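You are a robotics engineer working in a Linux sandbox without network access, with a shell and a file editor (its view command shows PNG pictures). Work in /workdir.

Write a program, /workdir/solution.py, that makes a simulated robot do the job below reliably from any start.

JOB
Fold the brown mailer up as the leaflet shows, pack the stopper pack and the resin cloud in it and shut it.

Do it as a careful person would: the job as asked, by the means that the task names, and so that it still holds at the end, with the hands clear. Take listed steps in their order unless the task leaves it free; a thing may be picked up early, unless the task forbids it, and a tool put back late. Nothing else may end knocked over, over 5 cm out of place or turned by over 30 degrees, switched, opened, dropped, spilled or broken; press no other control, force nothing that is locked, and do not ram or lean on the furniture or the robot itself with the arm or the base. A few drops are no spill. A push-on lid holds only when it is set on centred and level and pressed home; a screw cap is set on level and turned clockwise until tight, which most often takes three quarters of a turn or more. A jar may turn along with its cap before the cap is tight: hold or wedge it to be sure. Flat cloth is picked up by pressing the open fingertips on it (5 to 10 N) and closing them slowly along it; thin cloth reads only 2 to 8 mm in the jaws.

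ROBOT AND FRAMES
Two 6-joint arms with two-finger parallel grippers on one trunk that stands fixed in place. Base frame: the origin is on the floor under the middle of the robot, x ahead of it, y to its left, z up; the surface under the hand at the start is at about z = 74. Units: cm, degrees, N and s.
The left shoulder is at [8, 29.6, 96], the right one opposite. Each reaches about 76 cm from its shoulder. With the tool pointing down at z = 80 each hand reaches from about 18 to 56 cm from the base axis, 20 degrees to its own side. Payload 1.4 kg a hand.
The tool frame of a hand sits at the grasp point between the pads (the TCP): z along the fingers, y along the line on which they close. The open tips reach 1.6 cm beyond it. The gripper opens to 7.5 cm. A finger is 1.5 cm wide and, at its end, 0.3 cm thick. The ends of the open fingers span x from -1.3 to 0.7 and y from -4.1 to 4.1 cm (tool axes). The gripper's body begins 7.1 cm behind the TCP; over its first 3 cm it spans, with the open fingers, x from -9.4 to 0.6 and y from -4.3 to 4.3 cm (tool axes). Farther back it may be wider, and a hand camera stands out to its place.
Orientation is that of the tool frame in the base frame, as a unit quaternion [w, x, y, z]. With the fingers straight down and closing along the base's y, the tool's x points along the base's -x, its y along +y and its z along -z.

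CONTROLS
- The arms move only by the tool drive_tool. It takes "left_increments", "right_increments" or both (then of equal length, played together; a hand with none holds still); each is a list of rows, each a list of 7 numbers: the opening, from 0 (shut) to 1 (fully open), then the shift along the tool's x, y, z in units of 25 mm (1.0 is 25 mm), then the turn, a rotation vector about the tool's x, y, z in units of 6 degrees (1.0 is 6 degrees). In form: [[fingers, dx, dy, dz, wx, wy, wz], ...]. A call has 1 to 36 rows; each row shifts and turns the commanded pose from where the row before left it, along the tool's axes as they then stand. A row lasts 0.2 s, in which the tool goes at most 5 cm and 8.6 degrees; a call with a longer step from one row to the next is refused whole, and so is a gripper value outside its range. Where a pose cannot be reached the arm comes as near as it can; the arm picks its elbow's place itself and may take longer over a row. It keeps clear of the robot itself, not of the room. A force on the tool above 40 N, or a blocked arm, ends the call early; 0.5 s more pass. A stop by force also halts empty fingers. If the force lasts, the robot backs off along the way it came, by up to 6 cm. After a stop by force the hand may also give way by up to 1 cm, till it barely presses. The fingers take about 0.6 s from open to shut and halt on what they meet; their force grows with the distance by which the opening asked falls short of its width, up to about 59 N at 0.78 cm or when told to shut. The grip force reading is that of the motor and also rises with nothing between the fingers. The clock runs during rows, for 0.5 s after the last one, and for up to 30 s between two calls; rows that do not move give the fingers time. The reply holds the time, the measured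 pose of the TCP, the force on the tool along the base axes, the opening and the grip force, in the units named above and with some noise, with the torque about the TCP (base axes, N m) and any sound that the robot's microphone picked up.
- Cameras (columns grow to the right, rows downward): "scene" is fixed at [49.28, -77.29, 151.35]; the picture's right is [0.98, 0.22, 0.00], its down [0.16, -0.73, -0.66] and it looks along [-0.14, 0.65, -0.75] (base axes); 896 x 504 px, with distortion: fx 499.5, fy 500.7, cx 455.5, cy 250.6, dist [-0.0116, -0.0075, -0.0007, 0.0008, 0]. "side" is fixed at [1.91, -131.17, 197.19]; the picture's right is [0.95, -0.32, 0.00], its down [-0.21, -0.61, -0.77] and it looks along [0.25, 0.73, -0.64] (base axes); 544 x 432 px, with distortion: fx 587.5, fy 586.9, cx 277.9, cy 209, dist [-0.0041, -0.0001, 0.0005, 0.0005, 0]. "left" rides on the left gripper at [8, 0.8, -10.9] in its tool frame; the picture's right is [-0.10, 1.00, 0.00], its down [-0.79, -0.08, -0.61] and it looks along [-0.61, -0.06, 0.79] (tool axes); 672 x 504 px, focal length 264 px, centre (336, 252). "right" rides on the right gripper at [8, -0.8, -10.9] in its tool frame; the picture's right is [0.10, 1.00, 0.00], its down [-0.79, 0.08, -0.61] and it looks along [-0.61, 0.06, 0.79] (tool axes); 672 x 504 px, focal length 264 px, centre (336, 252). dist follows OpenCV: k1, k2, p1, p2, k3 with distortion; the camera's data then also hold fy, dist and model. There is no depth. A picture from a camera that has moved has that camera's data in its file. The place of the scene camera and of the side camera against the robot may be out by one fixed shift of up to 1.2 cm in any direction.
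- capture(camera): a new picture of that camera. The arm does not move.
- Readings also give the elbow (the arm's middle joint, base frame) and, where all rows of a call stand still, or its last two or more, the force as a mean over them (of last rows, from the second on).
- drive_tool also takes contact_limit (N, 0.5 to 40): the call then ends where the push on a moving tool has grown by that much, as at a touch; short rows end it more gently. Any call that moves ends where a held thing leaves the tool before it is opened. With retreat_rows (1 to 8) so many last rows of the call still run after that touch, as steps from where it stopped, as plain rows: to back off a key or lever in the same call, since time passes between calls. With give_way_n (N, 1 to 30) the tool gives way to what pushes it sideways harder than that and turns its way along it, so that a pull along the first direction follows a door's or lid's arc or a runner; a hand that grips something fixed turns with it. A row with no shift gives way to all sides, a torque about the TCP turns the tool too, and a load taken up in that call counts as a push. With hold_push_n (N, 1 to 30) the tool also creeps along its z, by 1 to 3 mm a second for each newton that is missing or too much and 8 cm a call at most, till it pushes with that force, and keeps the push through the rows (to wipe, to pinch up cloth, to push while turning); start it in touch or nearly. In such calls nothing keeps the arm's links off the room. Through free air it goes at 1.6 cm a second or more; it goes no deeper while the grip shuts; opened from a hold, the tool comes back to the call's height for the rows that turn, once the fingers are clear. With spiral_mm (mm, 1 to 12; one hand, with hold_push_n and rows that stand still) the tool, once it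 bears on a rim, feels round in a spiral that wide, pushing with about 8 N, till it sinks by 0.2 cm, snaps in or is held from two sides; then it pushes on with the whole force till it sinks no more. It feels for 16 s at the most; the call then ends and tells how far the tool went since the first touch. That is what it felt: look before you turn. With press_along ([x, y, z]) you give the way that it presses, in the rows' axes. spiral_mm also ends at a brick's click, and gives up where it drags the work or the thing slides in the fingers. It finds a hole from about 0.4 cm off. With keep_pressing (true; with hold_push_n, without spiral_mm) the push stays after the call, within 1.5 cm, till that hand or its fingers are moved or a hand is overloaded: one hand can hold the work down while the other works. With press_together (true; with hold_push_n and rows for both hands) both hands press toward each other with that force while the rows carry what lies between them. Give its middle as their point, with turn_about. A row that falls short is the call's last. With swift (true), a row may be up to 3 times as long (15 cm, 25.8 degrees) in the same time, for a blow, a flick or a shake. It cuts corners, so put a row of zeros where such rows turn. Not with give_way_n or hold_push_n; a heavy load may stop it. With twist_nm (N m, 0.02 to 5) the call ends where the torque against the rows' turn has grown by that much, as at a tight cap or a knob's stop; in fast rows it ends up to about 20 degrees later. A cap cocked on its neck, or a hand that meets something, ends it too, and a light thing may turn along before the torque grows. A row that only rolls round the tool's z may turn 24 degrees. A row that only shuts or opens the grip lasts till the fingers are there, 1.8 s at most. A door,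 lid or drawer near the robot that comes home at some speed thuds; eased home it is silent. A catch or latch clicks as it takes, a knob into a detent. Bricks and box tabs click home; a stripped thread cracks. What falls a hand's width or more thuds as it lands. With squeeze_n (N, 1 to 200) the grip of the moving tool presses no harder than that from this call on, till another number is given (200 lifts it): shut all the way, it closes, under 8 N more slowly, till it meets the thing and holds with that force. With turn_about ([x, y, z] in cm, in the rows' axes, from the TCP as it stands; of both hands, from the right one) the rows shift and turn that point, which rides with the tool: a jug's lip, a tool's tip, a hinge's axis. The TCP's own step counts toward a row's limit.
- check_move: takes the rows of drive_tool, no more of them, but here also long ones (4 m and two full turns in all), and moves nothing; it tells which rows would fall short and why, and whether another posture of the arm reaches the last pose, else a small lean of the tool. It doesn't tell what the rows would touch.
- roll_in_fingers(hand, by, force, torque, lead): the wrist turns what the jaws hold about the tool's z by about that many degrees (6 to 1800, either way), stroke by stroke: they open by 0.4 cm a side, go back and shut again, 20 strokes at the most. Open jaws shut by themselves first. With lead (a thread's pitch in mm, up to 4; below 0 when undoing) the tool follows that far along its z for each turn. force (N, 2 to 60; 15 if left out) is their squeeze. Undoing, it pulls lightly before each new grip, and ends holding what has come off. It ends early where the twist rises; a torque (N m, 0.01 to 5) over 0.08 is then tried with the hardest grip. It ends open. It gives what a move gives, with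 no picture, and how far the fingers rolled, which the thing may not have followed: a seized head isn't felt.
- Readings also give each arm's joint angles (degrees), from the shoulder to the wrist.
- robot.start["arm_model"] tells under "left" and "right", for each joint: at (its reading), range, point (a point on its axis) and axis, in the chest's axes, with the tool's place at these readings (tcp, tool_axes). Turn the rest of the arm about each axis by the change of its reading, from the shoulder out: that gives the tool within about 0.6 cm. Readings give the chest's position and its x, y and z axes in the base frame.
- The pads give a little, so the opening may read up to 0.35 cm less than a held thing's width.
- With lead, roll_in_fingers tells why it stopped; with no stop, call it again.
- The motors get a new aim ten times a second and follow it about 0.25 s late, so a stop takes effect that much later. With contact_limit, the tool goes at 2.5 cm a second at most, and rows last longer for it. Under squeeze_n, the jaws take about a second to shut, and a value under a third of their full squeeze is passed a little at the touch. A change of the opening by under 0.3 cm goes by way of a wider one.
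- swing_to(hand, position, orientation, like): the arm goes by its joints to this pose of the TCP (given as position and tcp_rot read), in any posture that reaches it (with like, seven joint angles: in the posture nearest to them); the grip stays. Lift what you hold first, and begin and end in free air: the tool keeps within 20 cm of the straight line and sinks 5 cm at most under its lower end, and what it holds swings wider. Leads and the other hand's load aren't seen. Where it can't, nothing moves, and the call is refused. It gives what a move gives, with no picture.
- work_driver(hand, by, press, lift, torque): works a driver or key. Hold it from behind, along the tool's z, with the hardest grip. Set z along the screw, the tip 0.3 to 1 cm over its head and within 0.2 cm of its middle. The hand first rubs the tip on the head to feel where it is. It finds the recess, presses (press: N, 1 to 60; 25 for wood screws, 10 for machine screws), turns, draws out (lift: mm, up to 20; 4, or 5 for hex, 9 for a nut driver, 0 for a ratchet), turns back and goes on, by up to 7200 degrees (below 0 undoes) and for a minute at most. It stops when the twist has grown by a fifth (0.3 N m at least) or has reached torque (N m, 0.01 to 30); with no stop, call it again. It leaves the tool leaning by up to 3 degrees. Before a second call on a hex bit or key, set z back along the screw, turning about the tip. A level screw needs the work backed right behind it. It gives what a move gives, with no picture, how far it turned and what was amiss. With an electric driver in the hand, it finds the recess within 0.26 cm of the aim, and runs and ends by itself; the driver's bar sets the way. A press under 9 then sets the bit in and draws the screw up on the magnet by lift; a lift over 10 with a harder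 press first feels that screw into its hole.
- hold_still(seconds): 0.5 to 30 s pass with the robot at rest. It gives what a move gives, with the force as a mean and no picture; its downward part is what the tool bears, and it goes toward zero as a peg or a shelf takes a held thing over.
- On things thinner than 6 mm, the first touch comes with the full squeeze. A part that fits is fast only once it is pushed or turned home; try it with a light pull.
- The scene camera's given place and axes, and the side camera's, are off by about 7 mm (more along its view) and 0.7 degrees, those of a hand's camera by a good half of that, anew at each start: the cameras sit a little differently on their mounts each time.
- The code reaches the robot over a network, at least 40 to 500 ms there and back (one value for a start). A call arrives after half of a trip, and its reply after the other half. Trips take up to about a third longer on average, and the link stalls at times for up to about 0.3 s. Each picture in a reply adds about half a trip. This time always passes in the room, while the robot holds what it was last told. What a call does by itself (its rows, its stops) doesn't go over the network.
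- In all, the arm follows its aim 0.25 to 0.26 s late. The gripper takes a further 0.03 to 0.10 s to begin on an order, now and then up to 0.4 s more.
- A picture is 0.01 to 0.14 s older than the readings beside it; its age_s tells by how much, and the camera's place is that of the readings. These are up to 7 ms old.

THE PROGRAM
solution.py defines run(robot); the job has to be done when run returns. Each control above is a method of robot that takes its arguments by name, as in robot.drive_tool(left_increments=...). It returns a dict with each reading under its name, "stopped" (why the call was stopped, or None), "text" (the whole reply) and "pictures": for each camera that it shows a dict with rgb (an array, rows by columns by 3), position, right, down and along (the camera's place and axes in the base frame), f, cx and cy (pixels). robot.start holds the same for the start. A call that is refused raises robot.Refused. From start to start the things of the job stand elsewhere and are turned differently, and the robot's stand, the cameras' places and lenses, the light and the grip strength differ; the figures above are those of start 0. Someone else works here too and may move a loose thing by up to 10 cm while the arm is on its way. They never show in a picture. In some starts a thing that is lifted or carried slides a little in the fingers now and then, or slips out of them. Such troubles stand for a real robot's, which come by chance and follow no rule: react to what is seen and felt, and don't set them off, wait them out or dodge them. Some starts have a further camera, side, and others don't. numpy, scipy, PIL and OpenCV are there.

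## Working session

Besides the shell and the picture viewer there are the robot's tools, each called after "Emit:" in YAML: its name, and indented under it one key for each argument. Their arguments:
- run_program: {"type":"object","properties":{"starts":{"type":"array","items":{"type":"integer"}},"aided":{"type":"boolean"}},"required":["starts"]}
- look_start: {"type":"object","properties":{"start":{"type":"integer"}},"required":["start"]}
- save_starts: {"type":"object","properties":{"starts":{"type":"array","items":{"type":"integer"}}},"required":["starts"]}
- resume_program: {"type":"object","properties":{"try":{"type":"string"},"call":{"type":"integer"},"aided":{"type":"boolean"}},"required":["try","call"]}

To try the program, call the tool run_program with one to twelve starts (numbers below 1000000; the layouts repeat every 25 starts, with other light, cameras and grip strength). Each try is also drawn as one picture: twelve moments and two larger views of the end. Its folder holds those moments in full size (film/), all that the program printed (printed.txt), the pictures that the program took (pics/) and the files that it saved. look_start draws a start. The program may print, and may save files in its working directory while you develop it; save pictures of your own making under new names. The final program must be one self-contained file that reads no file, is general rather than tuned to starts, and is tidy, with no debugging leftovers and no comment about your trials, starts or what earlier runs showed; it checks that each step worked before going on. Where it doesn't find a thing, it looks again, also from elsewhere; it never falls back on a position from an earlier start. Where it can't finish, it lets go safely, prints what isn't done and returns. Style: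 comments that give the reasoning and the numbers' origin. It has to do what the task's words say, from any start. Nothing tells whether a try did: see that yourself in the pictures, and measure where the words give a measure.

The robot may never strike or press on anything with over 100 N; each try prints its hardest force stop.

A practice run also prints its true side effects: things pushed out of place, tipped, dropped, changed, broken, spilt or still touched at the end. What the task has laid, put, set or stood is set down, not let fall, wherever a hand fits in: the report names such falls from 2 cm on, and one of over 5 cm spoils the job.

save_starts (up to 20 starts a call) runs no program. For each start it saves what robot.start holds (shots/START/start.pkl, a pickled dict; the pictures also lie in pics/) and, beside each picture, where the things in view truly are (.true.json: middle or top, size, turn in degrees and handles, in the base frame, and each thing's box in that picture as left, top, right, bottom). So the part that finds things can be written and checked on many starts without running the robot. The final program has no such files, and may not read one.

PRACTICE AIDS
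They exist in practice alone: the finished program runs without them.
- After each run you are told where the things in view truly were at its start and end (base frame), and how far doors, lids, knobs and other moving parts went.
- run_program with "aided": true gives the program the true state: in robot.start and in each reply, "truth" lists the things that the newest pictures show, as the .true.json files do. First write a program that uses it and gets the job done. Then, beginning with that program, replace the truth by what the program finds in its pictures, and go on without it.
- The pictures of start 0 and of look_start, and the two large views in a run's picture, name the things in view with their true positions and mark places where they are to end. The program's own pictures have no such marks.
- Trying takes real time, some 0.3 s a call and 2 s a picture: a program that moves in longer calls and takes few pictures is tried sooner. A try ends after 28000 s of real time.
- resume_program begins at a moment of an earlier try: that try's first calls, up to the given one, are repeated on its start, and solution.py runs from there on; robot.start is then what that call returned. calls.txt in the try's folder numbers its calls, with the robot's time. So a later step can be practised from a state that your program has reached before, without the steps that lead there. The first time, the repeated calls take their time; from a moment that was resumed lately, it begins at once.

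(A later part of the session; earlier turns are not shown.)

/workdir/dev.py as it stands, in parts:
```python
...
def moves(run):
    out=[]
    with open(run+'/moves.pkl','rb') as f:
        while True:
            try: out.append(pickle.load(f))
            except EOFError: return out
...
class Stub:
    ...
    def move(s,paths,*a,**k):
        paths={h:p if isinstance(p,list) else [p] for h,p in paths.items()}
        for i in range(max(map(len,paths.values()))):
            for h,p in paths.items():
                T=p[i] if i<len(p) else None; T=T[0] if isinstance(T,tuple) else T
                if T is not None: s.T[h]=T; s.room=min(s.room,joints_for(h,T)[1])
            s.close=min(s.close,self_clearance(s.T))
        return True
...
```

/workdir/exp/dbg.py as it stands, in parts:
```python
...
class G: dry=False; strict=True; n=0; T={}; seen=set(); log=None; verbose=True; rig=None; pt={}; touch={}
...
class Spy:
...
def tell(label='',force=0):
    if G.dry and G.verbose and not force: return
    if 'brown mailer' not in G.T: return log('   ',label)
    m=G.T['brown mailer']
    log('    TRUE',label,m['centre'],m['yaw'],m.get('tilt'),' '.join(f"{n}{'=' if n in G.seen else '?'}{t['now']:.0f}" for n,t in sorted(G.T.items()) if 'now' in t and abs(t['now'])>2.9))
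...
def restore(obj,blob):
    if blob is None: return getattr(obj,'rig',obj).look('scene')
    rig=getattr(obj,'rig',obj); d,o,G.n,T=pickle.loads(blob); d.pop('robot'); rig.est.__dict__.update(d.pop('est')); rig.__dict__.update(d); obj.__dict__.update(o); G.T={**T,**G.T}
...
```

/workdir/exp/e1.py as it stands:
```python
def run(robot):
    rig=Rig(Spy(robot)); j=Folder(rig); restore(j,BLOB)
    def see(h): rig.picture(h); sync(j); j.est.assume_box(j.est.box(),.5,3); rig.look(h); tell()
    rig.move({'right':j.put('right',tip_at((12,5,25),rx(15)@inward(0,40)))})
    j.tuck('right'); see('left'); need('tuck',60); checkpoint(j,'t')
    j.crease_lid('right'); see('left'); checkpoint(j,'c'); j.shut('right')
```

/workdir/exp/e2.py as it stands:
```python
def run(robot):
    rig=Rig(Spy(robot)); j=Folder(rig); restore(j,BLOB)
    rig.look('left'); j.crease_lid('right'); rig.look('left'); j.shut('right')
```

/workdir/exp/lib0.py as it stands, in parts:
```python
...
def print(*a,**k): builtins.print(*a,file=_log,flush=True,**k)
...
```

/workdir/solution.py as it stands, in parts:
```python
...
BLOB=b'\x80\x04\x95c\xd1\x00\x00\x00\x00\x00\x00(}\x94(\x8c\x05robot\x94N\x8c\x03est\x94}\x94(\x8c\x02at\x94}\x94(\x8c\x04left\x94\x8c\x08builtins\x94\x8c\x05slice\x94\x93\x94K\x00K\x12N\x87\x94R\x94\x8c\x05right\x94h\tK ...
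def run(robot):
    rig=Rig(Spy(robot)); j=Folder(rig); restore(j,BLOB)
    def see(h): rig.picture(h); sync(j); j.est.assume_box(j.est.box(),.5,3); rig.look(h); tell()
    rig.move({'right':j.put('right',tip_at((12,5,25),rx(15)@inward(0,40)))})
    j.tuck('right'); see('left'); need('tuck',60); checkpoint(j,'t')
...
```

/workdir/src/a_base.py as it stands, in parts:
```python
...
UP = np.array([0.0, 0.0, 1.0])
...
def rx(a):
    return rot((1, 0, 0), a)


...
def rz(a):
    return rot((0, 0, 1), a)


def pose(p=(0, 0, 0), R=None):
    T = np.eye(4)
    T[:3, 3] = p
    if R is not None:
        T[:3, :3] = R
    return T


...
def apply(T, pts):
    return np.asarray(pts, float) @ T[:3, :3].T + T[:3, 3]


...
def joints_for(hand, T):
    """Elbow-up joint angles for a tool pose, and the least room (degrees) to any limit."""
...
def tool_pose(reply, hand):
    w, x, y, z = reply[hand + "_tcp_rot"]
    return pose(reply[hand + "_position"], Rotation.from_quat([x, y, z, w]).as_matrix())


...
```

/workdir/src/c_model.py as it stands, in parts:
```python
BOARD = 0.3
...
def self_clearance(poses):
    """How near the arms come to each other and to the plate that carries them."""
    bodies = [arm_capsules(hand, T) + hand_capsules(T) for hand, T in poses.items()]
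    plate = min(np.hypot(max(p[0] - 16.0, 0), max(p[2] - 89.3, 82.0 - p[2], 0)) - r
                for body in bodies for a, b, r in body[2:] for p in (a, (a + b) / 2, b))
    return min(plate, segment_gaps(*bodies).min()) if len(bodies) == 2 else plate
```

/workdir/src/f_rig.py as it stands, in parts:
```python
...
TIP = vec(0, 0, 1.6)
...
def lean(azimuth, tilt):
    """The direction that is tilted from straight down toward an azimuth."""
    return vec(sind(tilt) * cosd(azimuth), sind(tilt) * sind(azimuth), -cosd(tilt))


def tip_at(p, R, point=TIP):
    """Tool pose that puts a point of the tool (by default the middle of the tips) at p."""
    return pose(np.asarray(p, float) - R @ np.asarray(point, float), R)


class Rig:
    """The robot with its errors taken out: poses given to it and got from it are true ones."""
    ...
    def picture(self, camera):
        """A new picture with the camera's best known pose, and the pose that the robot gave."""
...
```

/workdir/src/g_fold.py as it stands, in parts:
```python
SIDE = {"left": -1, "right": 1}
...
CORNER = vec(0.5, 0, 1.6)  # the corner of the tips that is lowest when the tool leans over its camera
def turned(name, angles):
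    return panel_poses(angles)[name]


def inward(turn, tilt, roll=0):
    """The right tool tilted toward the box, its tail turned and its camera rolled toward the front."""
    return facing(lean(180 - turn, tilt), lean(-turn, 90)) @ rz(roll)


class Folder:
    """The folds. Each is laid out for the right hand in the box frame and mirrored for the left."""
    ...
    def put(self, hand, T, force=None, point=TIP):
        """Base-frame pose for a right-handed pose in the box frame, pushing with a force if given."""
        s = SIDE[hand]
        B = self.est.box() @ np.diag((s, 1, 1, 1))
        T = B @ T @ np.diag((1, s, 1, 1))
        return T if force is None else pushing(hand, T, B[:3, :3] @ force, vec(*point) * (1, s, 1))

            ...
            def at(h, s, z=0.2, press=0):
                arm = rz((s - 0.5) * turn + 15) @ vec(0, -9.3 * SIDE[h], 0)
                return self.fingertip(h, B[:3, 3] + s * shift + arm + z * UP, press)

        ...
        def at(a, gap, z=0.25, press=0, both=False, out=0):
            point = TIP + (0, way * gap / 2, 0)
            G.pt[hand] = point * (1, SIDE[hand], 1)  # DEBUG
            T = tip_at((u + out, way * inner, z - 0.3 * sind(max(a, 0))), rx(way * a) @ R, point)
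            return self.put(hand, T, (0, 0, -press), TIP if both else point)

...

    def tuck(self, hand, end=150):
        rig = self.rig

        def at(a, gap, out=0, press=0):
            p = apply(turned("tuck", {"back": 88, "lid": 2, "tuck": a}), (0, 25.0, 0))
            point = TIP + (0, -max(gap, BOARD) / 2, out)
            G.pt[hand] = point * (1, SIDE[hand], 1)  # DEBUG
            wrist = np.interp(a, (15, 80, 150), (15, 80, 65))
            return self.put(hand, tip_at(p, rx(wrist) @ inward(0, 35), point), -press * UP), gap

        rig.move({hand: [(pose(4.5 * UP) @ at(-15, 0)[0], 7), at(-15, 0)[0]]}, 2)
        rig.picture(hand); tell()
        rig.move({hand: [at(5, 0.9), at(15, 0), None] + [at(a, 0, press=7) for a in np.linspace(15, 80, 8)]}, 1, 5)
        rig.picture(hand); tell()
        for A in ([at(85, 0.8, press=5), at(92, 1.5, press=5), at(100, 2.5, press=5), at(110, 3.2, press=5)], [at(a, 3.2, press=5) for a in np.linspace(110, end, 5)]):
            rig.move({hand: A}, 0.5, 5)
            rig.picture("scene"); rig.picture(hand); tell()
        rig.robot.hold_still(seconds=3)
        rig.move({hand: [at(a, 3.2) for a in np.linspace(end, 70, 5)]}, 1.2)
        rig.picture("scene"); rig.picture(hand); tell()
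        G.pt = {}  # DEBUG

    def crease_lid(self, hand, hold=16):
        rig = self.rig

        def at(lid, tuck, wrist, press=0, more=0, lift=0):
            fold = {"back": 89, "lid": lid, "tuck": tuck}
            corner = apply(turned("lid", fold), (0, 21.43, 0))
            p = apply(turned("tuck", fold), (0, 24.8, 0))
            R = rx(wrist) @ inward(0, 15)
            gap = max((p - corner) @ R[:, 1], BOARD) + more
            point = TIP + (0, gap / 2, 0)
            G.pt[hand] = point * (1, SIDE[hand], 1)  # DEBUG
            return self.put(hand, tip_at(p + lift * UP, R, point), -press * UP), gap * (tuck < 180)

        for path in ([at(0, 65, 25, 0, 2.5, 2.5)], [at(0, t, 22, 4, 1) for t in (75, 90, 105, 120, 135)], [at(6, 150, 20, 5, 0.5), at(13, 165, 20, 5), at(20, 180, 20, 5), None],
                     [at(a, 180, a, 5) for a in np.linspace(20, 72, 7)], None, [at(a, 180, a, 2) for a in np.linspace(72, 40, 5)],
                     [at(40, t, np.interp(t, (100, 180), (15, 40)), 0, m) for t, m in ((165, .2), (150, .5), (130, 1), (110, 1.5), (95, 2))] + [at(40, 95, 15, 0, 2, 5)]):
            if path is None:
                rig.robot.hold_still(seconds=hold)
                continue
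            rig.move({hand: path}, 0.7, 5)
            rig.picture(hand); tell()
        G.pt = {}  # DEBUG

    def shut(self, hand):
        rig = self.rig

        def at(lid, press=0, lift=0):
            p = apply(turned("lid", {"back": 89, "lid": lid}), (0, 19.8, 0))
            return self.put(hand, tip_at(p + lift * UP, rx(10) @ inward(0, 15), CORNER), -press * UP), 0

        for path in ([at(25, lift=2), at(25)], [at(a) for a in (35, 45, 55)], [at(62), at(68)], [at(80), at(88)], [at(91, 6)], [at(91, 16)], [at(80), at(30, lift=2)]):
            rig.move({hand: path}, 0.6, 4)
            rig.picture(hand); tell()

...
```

```bash
cd /workdir && python3 - <<'E'
s=open('src/g_fold.py').read()
i=s.index("        for path in ([at(0, 65, 25"); k=s.index("            if path is None:")
s=s[:i]+'''        for path in ([at(0, 65, 3, 0, 4, 2.5)], [at(0, t, 3, 3, m) for t, m in ((75, 3.5), (90, 3), (105, 2.5), (118, 1.5), (128, 0.5))], [at(3, t, 3, 4) for t in (140, 155, 170, 180)] + [None],
                     [at(a, 180, a, 5) for a in np.linspace(3, 66, 8)], None, [at(a, 180, a, 2) for a in np.linspace(66, 36, 5)],
                     [at(36, t, np.interp(t, (100, 180), (10, 36)), 0, m) for t, m in ((165, .2), (150, .5), (130, 1), (110, 1.5), (95, 2))] + [at(36, 95, 10, 0, 2, 5)]):
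'''+s[k:]
s=s.replace("R = rx(wrist) @ inward(0, 15)","R = rx(wrist) @ inward(0, 45)").replace("(0, 24.8, 0))","(0, 25.0, 0))")
open('src/g_fold.py','w').write(s)
E
./mk exp/e2.py; ./sm x=43 y=2 yaw=-90 load=t; ./mk exp/e1.py runs/052_start15/ck_w.pkl && ./dry
```

```text
7 Rf+:tuck=0 | 44.1 2.0 74.1 -90 0 
8 Rf+:tuck=3 Rf-:lid=19 |   lid=3 tuck=128
9 Rf-:lid=92 Rf+:tuck=16 Rf-:tuck=25 Rf+:lid=3 | 44.2 2.1 74.1 -91 0  lid=7 tuck=179
10 Rf-:lid=22 Rf+:lid=5 Rf-:tuck=4 Rf+:tuck=16 | 44.8 2.4 74.1 -90 0  back=87 lid=69
12 Rf-:lid=21 Rf+:lid=6 Rf+:tuck=15 Rf-:tuck=3 | 45.3 2.4 74.1 -90 0  lid=40
13 Rf-:lid=9 Rf+:tuck=5 | 45.4 2.3 74.1 -90 0  tuck=113
15 Rf+:lid=1 |   back=92 lid=52
16 Rf+:lid=2 |   lid=64
17 Rf+:lid=2 |   lid=82
18 Rf+:lid=2 | 45.3 2.2 74.2 -90 0  lid=89
19 Rf+:lid=6 | 44.8 1.9 74.1 -90 0  lid=95
20 Rf+:lid=6 | 45.3 2.3 74.1 -91 0  lid=52
sim 50 s in 8

dry ok 48 s 401 calls
```

Emit:
resume_program:
  try: "052_start15"
  call: 380
  aided: true

```text
start 15: the program ran to its end; ended at 604 s after 17 calls; force stops 0; side effects: none; picture: runs/053_start15/film.png
truly, at the start (base frame, cm): brown mailer middle [39.1, 11.0, 74.2], turned -71.0 degrees; stopper pack middle [43.8, -23.3, 75.0], turned 85.0 degrees; brown mailer inside top [39.4, 11.1, 74.3], turned -71.0 degrees; resin cloud middle [51.0, 46.2, 74.9], turned 49.0 degrees; brown mailer right front ear middle [34.9, -1.8, 74.2], turned to -0.0 degrees (shut 90.0, open 0.0); brown mailer right wall top middle [44.1, -3.6, 74.2], turned to -0.0 degrees (shut 90.0, open 0.0); brown mailer right inner wall middle [45.2, -6.9, 74.2], turned to -0.0 degrees (shut 90.0, open 0.0); brown mailer right outer wall middle [43.0, -0.4, 74.2], turned to 0.0 degrees (shut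 90.0, open 0.0); brown mailer left front ear middle [27.8, 18.5, 74.2], turned to -0.0 degrees (shut 90.0, open 0.0); brown mailer front wall middle [31.2, 8.3, 74.2], turned to -0.0 degrees (shut 90.0, open 0.0); brown mailer left outer wall middle [35.1, 22.3, 74.2], turned to 0.0 degrees (shut 90.0, open 0.0); brown mailer left wall top middle [34.0, 25.6, 74.2], turned to -0.0 degrees (shut 90.0, open 0.0); brown mailer left inner wall middle [32.9, 28.8, 74.2], turned to -0.0 degrees (shut 90.0, open 0.0); brown mailer right back ear middle [50.3, 3.5, 74.2], turned to -0.0 degrees (shut 90.0, open 0.0); brown mailer left back ear middle [43.3, 23.8, 74.2], turned to -0.0 degrees (shut 90.0, open 0.0); brown mailer back wall middle [46.9, 13.7, 74.2], turned to -0.0 degrees (shut 90.0, open 0.0)
truly, at the end (base frame, cm): brown mailer middle [47.2, 2.6, 74.1], turned -93.0 degrees; stopper pack middle [44.0, -21.2, 75.0], turned 84.0 degrees; brown mailer inside top [47.6, 2.5, 74.3], turned -93.0 degrees; resin cloud middle [51.0, 46.2, 74.9], turned 49.0 degrees; brown mailer tuck flap middle [49.9, 2.4, 91.9], turned to 57.4 degrees (shut 90.0, open 0.0); brown mailer right lid wing middle [49.5, -5.2, 85.4], turned to 92.4 degrees (shut 90.0, open 0.0); brown mailer lid middle [52.3, 2.3, 85.4], turned to 0.6 degrees (shut 90.0, open 0.0); brown mailer right wall top middle [46.7, -5.9, 80.5], turned to 82.9 degrees (shut 90.0, open 0.0); brown mailer left lid wing middle [50.5, 10.0, 85.4], turned to 91.0 degrees (shut 90.0, open 0.0); brown mailer front wall middle [42.1, 2.9, 77.3], turned to 91.0 degrees (shut 90.0, open 0.0); brown mailer left wall top middle [47.7, 11.1, 80.5], turned to 78.2 degrees (shut 90.0, open 0.0); brown mailer right inner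 wall middle [46.7, -5.6, 77.5], turned to 96.4 degrees (shut 90.0, open 0.0); brown mailer left front ear middle [44.9, 11.2, 77.1], turned to 89.5 degrees (shut 90.0, open 0.0); brown mailer right outer wall middle [46.7, -6.3, 77.3], turned to 89.6 degrees (shut 90.0, open 0.0); brown mailer back wall middle [52.3, 2.3, 77.3], turned to 89.9 degrees (shut 90.0, open 0.0); brown mailer left outer wall middle [47.7, 11.4, 77.3], turned to 89.7 degrees (shut 90.0, open 0.0)
truly, parts that move: brown mailer right front ear turns from 90 (shut) to 0 (open) degrees: -0 at the start, -0 to -0 on the way, -0 at the end; brown mailer right wall top turns from 90 (shut) to 0 (open) degrees: -0 at the start, -0 to 82.9 on the way, 82.9 at the end; brown mailer right inner wall turns from 90 (shut) to 0 (open) degrees: -0 at the start, -0 to 96.4 on the way, 96.4 at the end; brown mailer right outer wall turns from 90 (shut) to 0 (open) degrees: 0 at the start, 0 to 89.6 on the way, 89.6 at the end; brown mailer left front ear turns from 90 (shut) to 0 (open) degrees: -0 at the start, -0 to 89.5 on the way, 89.5 at the end; brown mailer front wall turns from 90 (shut) to 0 (open) degrees: -0 at the start, -0 to 91.2 on the way, 91 at the end; brown mailer left outer wall turns from 90 (shut) to 0 (open) degrees: 0 at the start, 0 to 89.7 on the way, 89.7 at the end; brown mailer left wall top turns from 90 (shut) to 0 (open) degrees: -0 at the start, -0 to 78.2 on the way, 78.2 at the end
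```

```bash
cd /workdir && ./lg
```

```text
381 r [12.12 4.81 25.1 ] e [0.12 -0.19 0.1 ] F [1 -1 1] g 2.94
382 r [0.1 6.15 20.02] e [0.1 -0.29 0.18] F [0 2 1] g 7.01
  [44.2, 1.9, 74.1] -88.0 0 back=86 backEL=89 backER=89 front?91 frontEL=90 frontER?90 innerL=101 innerR?96 outerL=90 outerR?90 topL=78 topR=83 wingL=91 wingR=92
384 r [0.25 1.73 16.97] e [-0.02 0.27 2.01] F [1 -1 7] g 0.21 | [45.7, 2.0, 74.1] -88.0 0 back=90 lid=8 tuck=72
386 r [0.14 1.96 16.43] e [-0.09 0.35 2.65] F [2 -2 1] g 3.28 | [45.8, 2.1, 74.2] -88.0 0 tuck=82
389 r [0.35 2.89 12.06] e [0.06 -0.07 0.23] F [1 -1 -3] g 3.25 | [47.2, 2.6, 74.1] -93.0 0 tuck=57
393 r [0.23 1.92 17.8 ] e [0.23 -0.14 0.01] F [-1 0 -5] g 3.25 | [47.2, 2.6, 74.1] -93.0 0
397 fit left 86 166 back=86 backEL=90 backER=89 front=90 frontEL=89 frontER=89 innerL=101 innerR=97 lid=-2 outerL=90 outerR=90 topL=78 topR=83 tuck=58 wingL=91 wingR=92 | [47.2, 2.6, 74.1] -93.0 0
NEED tuck
```

```bash
cd /workdir && python3 - <<'E'
from dev import *
for n,c,r in moves('runs/053_start15'):
    T=tool_pose(r,'right'); print(n,joints_for('right',c['right'])[0].round(),joints_for('right',T)[0]-joints_for('right',c['right'])[0],r['right_force'],r['right_wrist_torque'])
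E
r=$(./last); ./mont v/a.jpg 3 440 $r/p38[3-8]_right.jpg
```

```text
381 [ 17.  23. -14.  55.  33. -71.] [-0.34 -0.93  1.43 -0.83  0.7  -0.35] [-1.2, -0.8, 0.8] [-0.03, 0.05, -0.04]
382 [ 33.  37. -24.  45.  21. -56.] [-0.14 -0.64  0.65  0.14  0.61 -0.16] [1.6, 0.2, 1.1] [-0.04, 0.06, 0.05]
384 [ 48.  32.  48. -69. -11. -79.] [-0.03 -0.43  0.24 -3.92 -0.54 -1.5 ] [-1.4, -0.9, 6.9] [-0.18, 0.04, -0.03]
386 [ 48.  34.  48. -66. -10. -75.] [ 0.11 -0.34  0.32 -5.65 -1.07 -1.51] [-1.9, -1.6, 1.3] [0.07, -0.23, -0.06]
389 [ 45.  33.  43. -54.  -6. -70.] [ 0.16  0.11  0.54 -1.49 -0.46 -0.37] [-1.2, -1.1, -3.3] [0.05, -0.07, -0.01]
393 [ 47.  25.  46. -56.  -9. -74.] [ 0.07  0.2   0.8  -1.57 -0.42 -0.28] [-0.4, 1.2, -4.8] [0.06, -0.12, -0.03]
```

View /workdir/v/a.jpg

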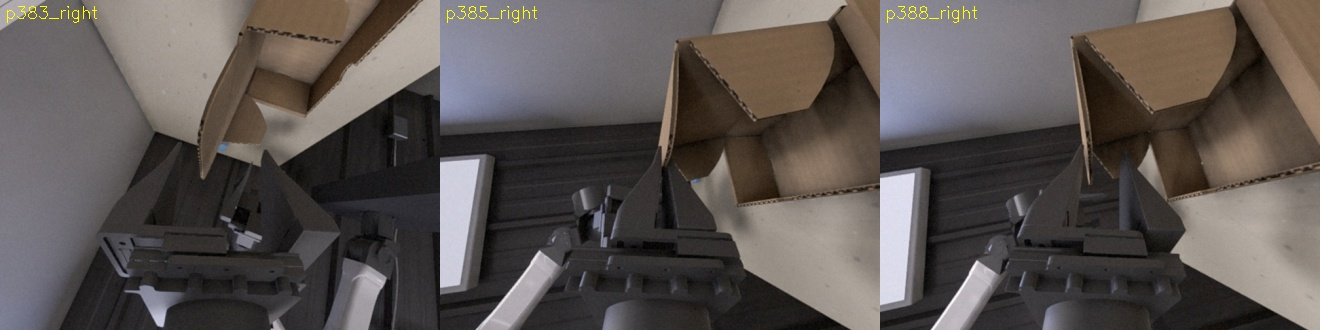

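```bash
cd /workdir && cat > t.py <<'E'
from dev import *
def at(a,tilt): return tip_at(apply(turned("tuck", {"back": 90, "lid": 6, "tuck": a-6}), (0, 24.3, 0)),rx(a)@inward(0,tilt))
for tilt in (35,45,55,65):
  for x,y,yaw in ((43,2,-90),(47,2,-90),(43,10,-90),(43,2,-78),(43,10,-78)):
    B=pose((x,y,74),rz(yaw))
    print(tilt,(x,y,yaw),' '.join(f"{a}:{joints_for('right',B@at(a,tilt))[1]:.0f}/{self_clearance({'right':B@at(a,tilt)}):.0f}" for a in (0,10,90,100,110,120,130,140)),joints_for('right',B@at(120,tilt))[0].round())
E
python3 t.py
```

```text
35 (43, 2, -90) 0:17/28 10:40/27 90:-4/2 100:-20/3 110:-32/4 120:-40/6 130:-45/9 140:-47/11 [  47.   76.   28. -128.   -7. -112.]
35 (47, 2, -90) 0:-3/21 10:21/28 90:1/6 100:-14/6 110:-26/7 120:-34/10 130:-38/11 140:-40/13 [  43.   76.   21. -122.   -3. -110.]
35 (43, 10, -90) 0:-6/20 10:16/27 90:8/3 100:-7/3 110:-19/4 120:-27/6 130:-31/7 140:-33/9 [  55.   78.   12. -115.  -14. -115.]
35 (43, 2, -78) 0:2/24 10:28/27 90:-6/4 100:-22/4 110:-34/5 120:-42/7 130:-46/10 140:-48/12 [  42.   76.   29. -130.    8. -105.]
35 (43, 10, -78) 0:-20/20 10:5/24 90:5/4 100:-10/5 110:-21/6 120:-28/7 130:-33/9 140:-34/10 [  50.   77.   15. -116.    0. -108.]
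45 (43, 2, -90) 0:32/28 10:54/26 90:-6/3 100:-21/3 110:-31/4 120:-39/6 130:-43/9 140:-46/12 [  42.   73.   33. -127.    7. -110.]
45 (47, 2, -90) 0:12/27 10:35/30 90:-1/7 100:-14/7 110:-25/8 120:-32/10 130:-37/12 140:-39/14 [  38.   73.   26. -120.   11. -108.]
45 (43, 10, -90) 0:13/26 10:33/26 90:5/4 100:-8/4 110:-18/5 120:-26/7 130:-30/8 140:-32/10 [  51.   74.   19. -114.   -2. -113.]
45 (43, 2, -78) 0:13/27 10:38/27 90:-7/5 100:-21/5 110:-32/6 120:-40/8 130:-44/11 140:-47/13 [  36.   74.   32. -128.   23. -103.]
45 (43, 10, -78) 0:-6/20 10:18/27 90:4/6 100:-10/6 110:-20/7 120:-27/9 130:-31/10 140:-33/12 [  46.   74.   19. -115.   14. -107.]
55 (43, 2, -90) 0:40/28 10:45/26 90:-7/5 100:-20/5 110:-29/6 120:-36/7 130:-40/10 140:-43/13 [  37.   70.   36. -124.   21. -109.]
55 (47, 2, -90) 0:27/29 10:43/30 90:-1/8 100:-13/9 110:-22/9 120:-29/11 130:-34/13 140:-36/15 [  33.   70.   28. -117.   25. -107.]
55 (43, 10, -90) 0:32/28 10:50/26 90:3/6 100:-8/6 110:-17/6 120:-23/8 130:-28/10 140:-30/11 [  46.   71.   24. -111.   12. -112.]
55 (43, 2, -78) 0:23/28 10:38/27 90:-5/7 100:-19/7 110:-29/8 120:-36/10 130:-41/13 140:-44/15 [  31.   71.   32. -124.   38. -102.]
55 (43, 10, -78) 0:8/25 10:30/27 90:4/8 100:-8/8 110:-17/9 120:-24/10 130:-28/12 140:-31/13 [  41.   71.   21. -112.   28. -106.]
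65 (43, 2, -90) 0:31/27 10:35/26 90:-6/7 100:-16/7 110:-25/7 120:-31/9 130:-35/10 140:-38/13 [  31.   67.   37. -119.   36. -109.]
65 (47, 2, -90) 0:30/30 10:34/29 90:1/10 100:-10/11 110:-18/11 120:-24/12 130:-28/14 140:-31/16 [  28.   67.   29. -112.   39. -108.]
65 (43, 10, -90) 0:37/27 10:42/26 90:3/7 100:-6/8 110:-13/8 120:-19/9 130:-23/11 140:-25/12 [  42.   67.   26. -107.   26. -112.]
65 (43, 2, -78) 0:25/29 10:27/28 90:-2/10 100:-14/10 110:-24/10 120:-31/12 130:-37/14 140:-40/16 [  27.   68.   31. -119.   52. -102.]
65 (43, 10, -78) 0:23/27 10:32/28 90:6/10 100:-4/10 110:-12/11 120:-19/12 130:-23/13 140:-26/15 [  37.   69.   21. -107.   42. -106.]
```

```bash
cd /workdir && python3 - <<'E'
s=open('src/g_fold.py').read()
i=s.index("    def tuck("); k=s.index("    def crease_lid(")
s=s[:i]+'''    def tuck(self, hand):
        rig = self.rig

        def at(a, gap, press=0):
            p = apply(turned("tuck", {"back": 88, "lid": 2, "tuck": a}), (0, 24.8, 0))
            point = TIP + (0, -max(gap, BOARD) / 2, 0)
            G.pt[hand] = point * (1, SIDE[hand], 1)  # DEBUG
            wrist = np.interp(a, (3, 80, 130), (3, 80, 65))
            return self.put(hand, tip_at(p, rx(wrist) @ inward(0, 42), point), -press * UP), gap

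        rig.move({hand: [(pose(4.5 * UP) @ at(-10, 0)[0], 7), at(-10, 0)[0]]}, 2)
        rig.picture(hand); tell()
        rig.move({hand: [at(0, 0), None] + [at(a, 0, 9) for a in np.linspace(0, 80, 9)]}, 1, 5)
        rig.picture(hand); tell()
        for A in ([at(85, 0.8, 10), at(92, 1.5, 10), at(100, 2.5, 10), at(110, 3.2, 10)], [at(a, 3.2, 10) for a in (118, 125)]):
            rig.move({hand: A}, 0.5, 5)
            rig.picture(hand); tell()
        rig.robot.hold_still(seconds=3)
        rig.move({hand: [at(a, 3.2) for a in (110, 90, 70, 55)] + [at(55, 3.2)[0] @ pose(-4 * UP)]}, 1.2)
        rig.picture(hand); tell()
        G.pt = {}  # DEBUG

'''+s[k:]
s=s.replace("[at(0, 65, 3, 0, 4, 2.5)], [at(0, t, 3, 3, m) for t, m in ((75, 3.5)","[at(0, 50, 3, 0, 4.5, 3)], [at(0, t, 3, 5, m) for t, m in ((60, 4), (75, 3.5)")
open('src/g_fold.py','w').write(s)
E
sed -i "s/need('tuck',60)/need('tuck',50)/; s/assume_box(j.est.box(),.5,3); rig.look(h); tell()/assume_box(j.est.box(),1.5,4); rig.look(h); tell(j.est.x[j.est.at['box']][[0,1,5]])/" exp/e1.py
sed -i "s/j.tuck('right'); /j.tuck('right'); rig.move({'right':[pose(5*UP)@rig.aim('right'),j.put('right',tip_at((8,4,25),inward(0,45)))]}); /" exp/e1.py
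./mk exp/e1.py runs/052_start15/ck_w.pkl && ./dry
```

```text
dry ok 52 s 402 calls
```

Emit:
resume_program:
  try: "052_start15"
  call: 380
  aided: true

```text
start 15: the program ran to its end; ended at 662 s after 44 calls; force stops 0; side effects: none; picture: runs/054_start15/film.png
truly, at the start (base frame, cm): brown mailer middle [39.1, 11.0, 74.2], turned -71.0 degrees; stopper pack middle [43.8, -23.3, 75.0], turned 85.0 degrees; brown mailer inside top [39.4, 11.1, 74.3], turned -71.0 degrees; resin cloud middle [51.0, 46.2, 74.9], turned 49.0 degrees; brown mailer right front ear middle [34.9, -1.8, 74.2], turned to -0.0 degrees (shut 90.0, open 0.0); brown mailer right wall top middle [44.1, -3.6, 74.2], turned to -0.0 degrees (shut 90.0, open 0.0); brown mailer right inner wall middle [45.2, -6.9, 74.2], turned to -0.0 degrees (shut 90.0, open 0.0); brown mailer right outer wall middle [43.0, -0.4, 74.2], turned to 0.0 degrees (shut 90.0, open 0.0); brown mailer left front ear middle [27.8, 18.5, 74.2], turned to -0.0 degrees (shut 90.0, open 0.0); brown mailer front wall middle [31.2, 8.3, 74.2], turned to -0.0 degrees (shut 90.0, open 0.0); brown mailer left outer wall middle [35.1, 22.3, 74.2], turned to 0.0 degrees (shut 90.0, open 0.0); brown mailer left wall top middle [34.0, 25.6, 74.2], turned to -0.0 degrees (shut 90.0, open 0.0); brown mailer left inner wall middle [32.9, 28.8, 74.2], turned to -0.0 degrees (shut 90.0, open 0.0); brown mailer right back ear middle [50.3, 3.5, 74.2], turned to -0.0 degrees (shut 90.0, open 0.0); brown mailer left back ear middle [43.3, 23.8, 74.2], turned to -0.0 degrees (shut 90.0, open 0.0); brown mailer back wall middle [46.9, 13.7, 74.2], turned to -0.0 degrees (shut 90.0, open 0.0)
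truly, at the end (base frame, cm): brown mailer middle [36.8, 1.4, 74.1], turned -86.0 degrees; stopper pack middle [44.0, -21.2, 75.0], turned 84.0 degrees; brown mailer inside top [37.2, 1.5, 74.3], turned -86.0 degrees; resin cloud middle [51.0, 46.2, 74.9], turned 49.0 degrees; brown mailer lid middle [38.5, 1.5, 84.2], turned to 39.6 degrees (shut 90.0, open 0.0); brown mailer left lid wing middle [36.3, 9.1, 82.7], turned to 91.0 degrees (shut 90.0, open 0.0); brown mailer left wall top middle [36.3, 9.9, 80.5], turned to 78.3 degrees (shut 90.0, open 0.0); brown mailer tuck flap middle [33.7, 1.2, 85.7], turned to 103.4 degrees (shut 90.0, open 0.0); brown mailer left outer wall middle [36.2, 10.3, 77.3], turned to 89.7 degrees (shut 90.0, open 0.0); brown mailer back wall middle [41.9, 1.7, 77.3], turned to 91.2 degrees (shut 90.0, open 0.0); brown mailer left inner wall middle [36.3, 9.6, 77.5], turned to 100.9 degrees (shut 90.0, open 0.0); brown mailer right lid wing middle [37.3, -6.2, 82.7], turned to 92.3 degrees (shut 90.0, open 0.0); brown mailer right wall top middle [37.3, -7.1, 80.5], turned to 83.0 degrees (shut 90.0, open 0.0); brown mailer right inner wall middle [37.3, -6.7, 77.5], turned to 96.3 degrees (shut 90.0, open 0.0); brown mailer right outer wall middle [37.4, -7.4, 77.3], turned to 89.6 degrees (shut 90.0, open 0.0); brown mailer front wall middle [31.7, 1.1, 77.3], turned to 90.9 degrees (shut 90.0, open 0.0)
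truly, parts that move: brown mailer right front ear turns from 90 (shut) to 0 (open) degrees: -0 at the start, -0 to -0 on the way, -0 at the end; brown mailer right wall top turns from 90 (shut) to 0 (open) degrees: -0 at the start, -0 to 83 on the way, 83 at the end; brown mailer right inner wall turns from 90 (shut) to 0 (open) degrees: -0 at the start, -0 to 96.4 on the way, 96.3 at the end; brown mailer right outer wall turns from 90 (shut) to 0 (open) degrees: 0 at the start, 0 to 89.6 on the way, 89.6 at the end; brown mailer left front ear turns from 90 (shut) to 0 (open) degrees: -0 at the start, -0 to 89.5 on the way, 89.5 at the end; brown mailer front wall turns from 90 (shut) to 0 (open) degrees: -0 at the start, -0 to 91 on the way, 90.9 at the end; brown mailer left outer wall turns from 90 (shut) to 0 (open) degrees: 0 at the start, 0 to 89.7 on the way, 89.7 at the end; brown mailer left wall top turns from 90 (shut) to 0 (open) degrees: -0 at the start, -0 to 78.3 on the way, 78.3 at the end
```

```bash
cd /workdir && ./lg
```

```text
381 r [12.13 4.83 25.11] e [0.13 -0.17 0.11] F [0 -2 0] g 2.94
382 r [0.19 5.93 19.69] e [0.19 -0.17 -0.03] F [-3 8 2] g 7.01
  [44.2, 1.9, 74.1] -88.0 0 back=86 backEL=89 backER=89 front?91 frontEL?90 frontER?90 innerL=101 innerR=96 outerL=90 outerR?90 topL=78 topR=83 wingL=91 wingR=92
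384 r [0.32 2.12 16.95] e [-0.06 0.6 2.83] F [2 0 8] g 0.21 | [43.7, 1.9, 74.4] -89.0 3 lid=7 tuck=80
386 r [0.35 2.01 15.01] e [-0.2 0.63 2.92] F [2 -3 6] g 3.23 | [44.1, 2.0, 74.1] -89.0 0 tuck=117
388 r [0.71 1.5 11.64] e [0.08 -0.12 0.32] F [-2 2 -5] g 3.19 | [43.9, 2.0, 74.1] -89.0 0 tuck=60
391 r [2.74 0.3 20.23] e [0.06 0.04 0.04] F [-4 3 -2] g 3.19 | [43.9, 1.9, 74.1] -89.0 0 tuck=54
393 r [8.19 3.89 24.97] e [0.18 -0.11 -0.03] F [2 -9 -3] g 3.19
395 fit left 238 274 back=87 backEL=89 backER=90 front=91 frontEL=89 frontER=89 innerL=101 innerR=98 outerL=88 outerR=89 topL=78 topR=84 tuck=55 wingL=92 wingR=92
  [44.22 2.33 -88.04] [43.9, 1.9, 74.1] -89.0 0
CHECKPOINT t call 395 clock 606.4
396 r [0.12 3.57 22.21] e [0.12 -0.17 0.28] F [4 -9 -3] g 7.08 | [43.9, 1.9, 74.1] -89.0 0
398 r [0.34 1.2 13.77] e [-0.21 -0.3 0.36] F [-2 5 3] g 3.7 | [44.0, 1.9, 74.2] -89.0 0 lid=4 tuck=130
400 r [0.2 2.07 13.01] e [-0.26 -0.19 1.05] F [5 -7 9] g 0.59 | [43.8, 2.0, 74.5] -89.0 4 back=89 lid=9 tuck=172
402 r [-0.1 -2.12 6.61] e [-0.51 0.14 1.31] F [0 1 5] g 0.59 | [45.0, 2.5, 74.1] -89.0 0 back=91 lid=66
405 r [-0.11 -0.55 10.24] e [-0.34 0.28 0.56] F [0 0 0] g 0.59 | [45.4, 2.4, 74.2] -89.0 0 lid=39
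407 r [0.18 -3.35 17.34] e [0.18 -0.05 -0.1 ] F [0 1 -3] g 5.31 | [45.6, 2.3, 74.1] -88.0 0 tuck=104
410 fit left 129 180 back=91 backEL=89 backER=90 front=91 frontEL=89 frontER=89 innerL=101 innerR=97 lid=40 outerL=90 outerR=89 topL=78 topR=83 tuck=106 wingL=92 wingR=92
  [45.6 3.21 -87.64] [45.6, 2.3, 74.1] -88.0 0
CHECKPOINT c call 410 clock 643.4
411 r [-0.32 1.66 14.23] e [0.17 -0.31 -0.04] F [-5 8 2] g 0.0 | [45.6, 2.3, 74.1] -88.0 0
413 r [-0.4 -1.49 11.46] e [0.08 -0.06 -0.15] F [-5 7 1] g 0.0 | [44.1, 2.2, 74.1] -87.0 0 lid=46
415 r [-0.4 -2.32 10.03] e [0.08 0.07 0.06] F [-4 7 2] g 0.0 | [42.0, 2.1, 74.1] -86.0 0 lid=48
417 r [-0.52 -2.81 7.57] e [-0.03 0.28 0.4 ] F [4 -2 3] g 0.0 | [38.7, 1.8, 74.1] -86.0 0 lid=44
419 r [-0.52 -2.8 6.59] e [-0.34 0.87 0.6 ] F [4 -4 4] g 0.0 | [37.9, 1.7, 74.1] -86.0 0 lid=42
421 r [-0.38 -3.06 6.01] e [-0.7 1.53 1.25] F [-1 3 14] g 0.0 | [37.4, 1.7, 74.2] -86.0 0 lid=40
423 r [-0.33 1.28 16.18] e [0.16 -0.04 0.23] F [6 -8 -2] g 0.0 | [36.8, 1.4, 74.1] -86.0 0
```

```bash
cd /workdir && python3 - <<'E'
s=open('src/g_fold.py').read()
s=s.replace('''(0, 19.8, 0))
            return self.put(hand, tip_at(p + lift * UP, rx(10) @ inward(0, 15), CORNER), -press * UP), 0''','''(0, 21.55, 0))
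            tilt = np.interp(lid, (60, 90), (62, 40))
            return self.put(hand, tip_at(p + lift * UP + 1.8 * lean(90, max(lid, 62)), inward(90, tilt), CORNER), -press * UP), 0''')
s=s.replace("[at(25, lift=2), at(25)], [at(a) for a in (35, 45, 55)], [at(62), at(68)], [at(80), at(88)]","[at(40, lift=4), at(40, lift=1)], [at(a, 2) for a in (40, 48, 55)], [at(62, 2), at(68, 2)], [at(80, 2), at(88, 2)]")
open('src/g_fold.py','w').write(s)
E
cat > exp/e1.py <<'E'
def run(robot):
    rig=Rig(Spy(robot)); j=Folder(rig); restore(j,BLOB)
    j.shut('right')
E
./mk exp/e1.py runs/054_start15/ck_c.pkl && ./dry
```

```text
dry ok 19 s 417 calls
```

Emit:
resume_program:
  try: "054_start15"
  call: 410
  aided: true

```text
start 15: the program ran to its end; ended at 665 s after 14 calls; force stops 0; side effects: none; picture: runs/055_start15/film.png
truly, at the start (base frame, cm): brown mailer middle [39.1, 11.0, 74.2], turned -71.0 degrees; stopper pack middle [43.8, -23.3, 75.0], turned 85.0 degrees; brown mailer inside top [39.4, 11.1, 74.3], turned -71.0 degrees; resin cloud middle [51.0, 46.2, 74.9], turned 49.0 degrees; brown mailer right front ear middle [34.9, -1.8, 74.2], turned to -0.0 degrees (shut 90.0, open 0.0); brown mailer right wall top middle [44.1, -3.6, 74.2], turned to -0.0 degrees (shut 90.0, open 0.0); brown mailer right inner wall middle [45.2, -6.9, 74.2], turned to -0.0 degrees (shut 90.0, open 0.0); brown mailer right outer wall middle [43.0, -0.4, 74.2], turned to 0.0 degrees (shut 90.0, open 0.0); brown mailer left front ear middle [27.8, 18.5, 74.2], turned to -0.0 degrees (shut 90.0, open 0.0); brown mailer front wall middle [31.2, 8.3, 74.2], turned to -0.0 degrees (shut 90.0, open 0.0); brown mailer left outer wall middle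 [35.1, 22.3, 74.2], turned to 0.0 degrees (shut 90.0, open 0.0); brown mailer left wall top middle [34.0, 25.6, 74.2], turned to -0.0 degrees (shut 90.0, open 0.0); brown mailer left inner wall middle [32.9, 28.8, 74.2], turned to -0.0 degrees (shut 90.0, open 0.0); brown mailer right back ear middle [50.3, 3.5, 74.2], turned to -0.0 degrees (shut 90.0, open 0.0); brown mailer left back ear middle [43.3, 23.8, 74.2], turned to -0.0 degrees (shut 90.0, open 0.0); brown mailer back wall middle [46.9, 13.7, 74.2], turned to -0.0 degrees (shut 90.0, open 0.0)
truly, at the end (base frame, cm): brown mailer middle [36.3, 1.3, 74.1], turned -81.0 degrees; stopper pack middle [44.0, -21.2, 75.0], turned 84.0 degrees; brown mailer inside top [36.7, 1.4, 74.3], turned -81.0 degrees; resin cloud middle [51.0, 46.2, 74.9], turned 49.0 degrees; brown mailer lid middle [38.0, 1.6, 84.2], turned to 40.1 degrees (shut 90.0, open 0.0); brown mailer left lid wing middle [35.2, 8.9, 82.7], turned to 91.0 degrees (shut 90.0, open 0.0); brown mailer left wall top middle [35.0, 9.7, 80.5], turned to 78.4 degrees (shut 90.0, open 0.0); brown mailer tuck flap middle [32.7, 0.8, 86.1], turned to 90.6 degrees (shut 90.0, open 0.0); brown mailer back wall middle [41.4, 2.1, 77.3], turned to 91.2 degrees (shut 90.0, open 0.0); brown mailer right lid wing middle [37.5, -6.2, 82.7], turned to 92.3 degrees (shut 90.0, open 0.0); brown mailer left outer wall middle [35.0, 10.1, 77.3], turned to 89.7 degrees (shut 90.0, open 0.0); brown mailer left inner wall middle [35.1, 9.4, 77.5], turned to 100.8 degrees (shut 90.0, open 0.0); brown mailer right wall top middle [37.6, -7.1, 80.5], turned to 83.0 degrees (shut 90.0, open 0.0); brown mailer left front ear middle [31.8, 9.2, 77.4], turned to 89.5 degrees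 (shut 90.0, open 0.0); brown mailer right inner wall middle [37.6, -6.7, 77.5], turned to 96.2 degrees (shut 90.0, open 0.0); brown mailer right outer wall middle [37.7, -7.4, 77.3], turned to 89.6 degrees (shut 90.0, open 0.0)
truly, parts that move: brown mailer right front ear turns from 90 (shut) to 0 (open) degrees: -0 at the start, -0 to -0 on the way, -0 at the end; brown mailer right wall top turns from 90 (shut) to 0 (open) degrees: -0 at the start, -0 to 83 on the way, 83 at the end; brown mailer right inner wall turns from 90 (shut) to 0 (open) degrees: -0 at the start, -0 to 96.4 on the way, 96.2 at the end; brown mailer right outer wall turns from 90 (shut) to 0 (open) degrees: 0 at the start, 0 to 89.6 on the way, 89.6 at the end; brown mailer left front ear turns from 90 (shut) to 0 (open) degrees: -0 at the start, -0 to 89.5 on the way, 89.5 at the end; brown mailer front wall turns from 90 (shut) to 0 (open) degrees: -0 at the start, -0 to 91 on the way, 82.6 at the end; brown mailer left outer wall turns from 90 (shut) to 0 (open) degrees: 0 at the start, 0 to 89.7 on the way, 89.7 at the end; brown mailer left wall top turns from 90 (shut) to 0 (open) degrees: -0 at the start, -0 to 78.4 on the way, 78.4 at the end
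```

```bash
cd /workdir && ./lg; r=$(./last); ./mont v/a.jpg 4 330 $r/p4*_right.jpg
```

```text
411 r [0.01 0.64 15.17] e [0.01 -0.2 0.18] F [-1 1 3] g 0.0
  [45.6, 2.3, 74.1] -88.0 0 back=91 backEL?90 backER?90 front=91 frontEL?90 frontER?90 innerL=101 innerR=96 lid=40 outerL=90 outerR=90 topL=78 topR=83 tuck=104 wingL=91 wingR=92
413 r [0.06 -1.26 12.12] e [0.01 -0.03 0.47] F [0 1 3] g 0.0 | [45.6, 2.3, 74.2] -88.0 0 lid=52
415 r [0.08 -1.53 11.36] e [0.02 0.75 1.51] F [5 -4 7] g 0.0 | [45.5, 2.3, 74.1] -88.0 0 lid=56
417 r [-0.19 -2.48 7.78] e [-0.27 0.43 0.72] F [3 -2 2] g 0.0 | [38.6, 2.0, 74.1] -82.0 0 front=83 lid=44 tuck=91
419 r [-0.18 -2.81 6.84] e [-0.44 0.64 0.87] F [0 -1 3] g 0.0 | [37.4, 1.7, 74.1] -80.0 0 lid=41
421 r [-0.4 -2.8 6.14] e [-1.09 1.96 1.81] F [0 1 10] g 0.0 | [37.2, 1.7, 74.1] -80.0 0
423 r [-0.05 2. 16.69] e [-0.05 -0.31 -0.26] F [-5 5 -1] g 0.0 | [36.3, 1.3, 74.1] -81.0 0
```

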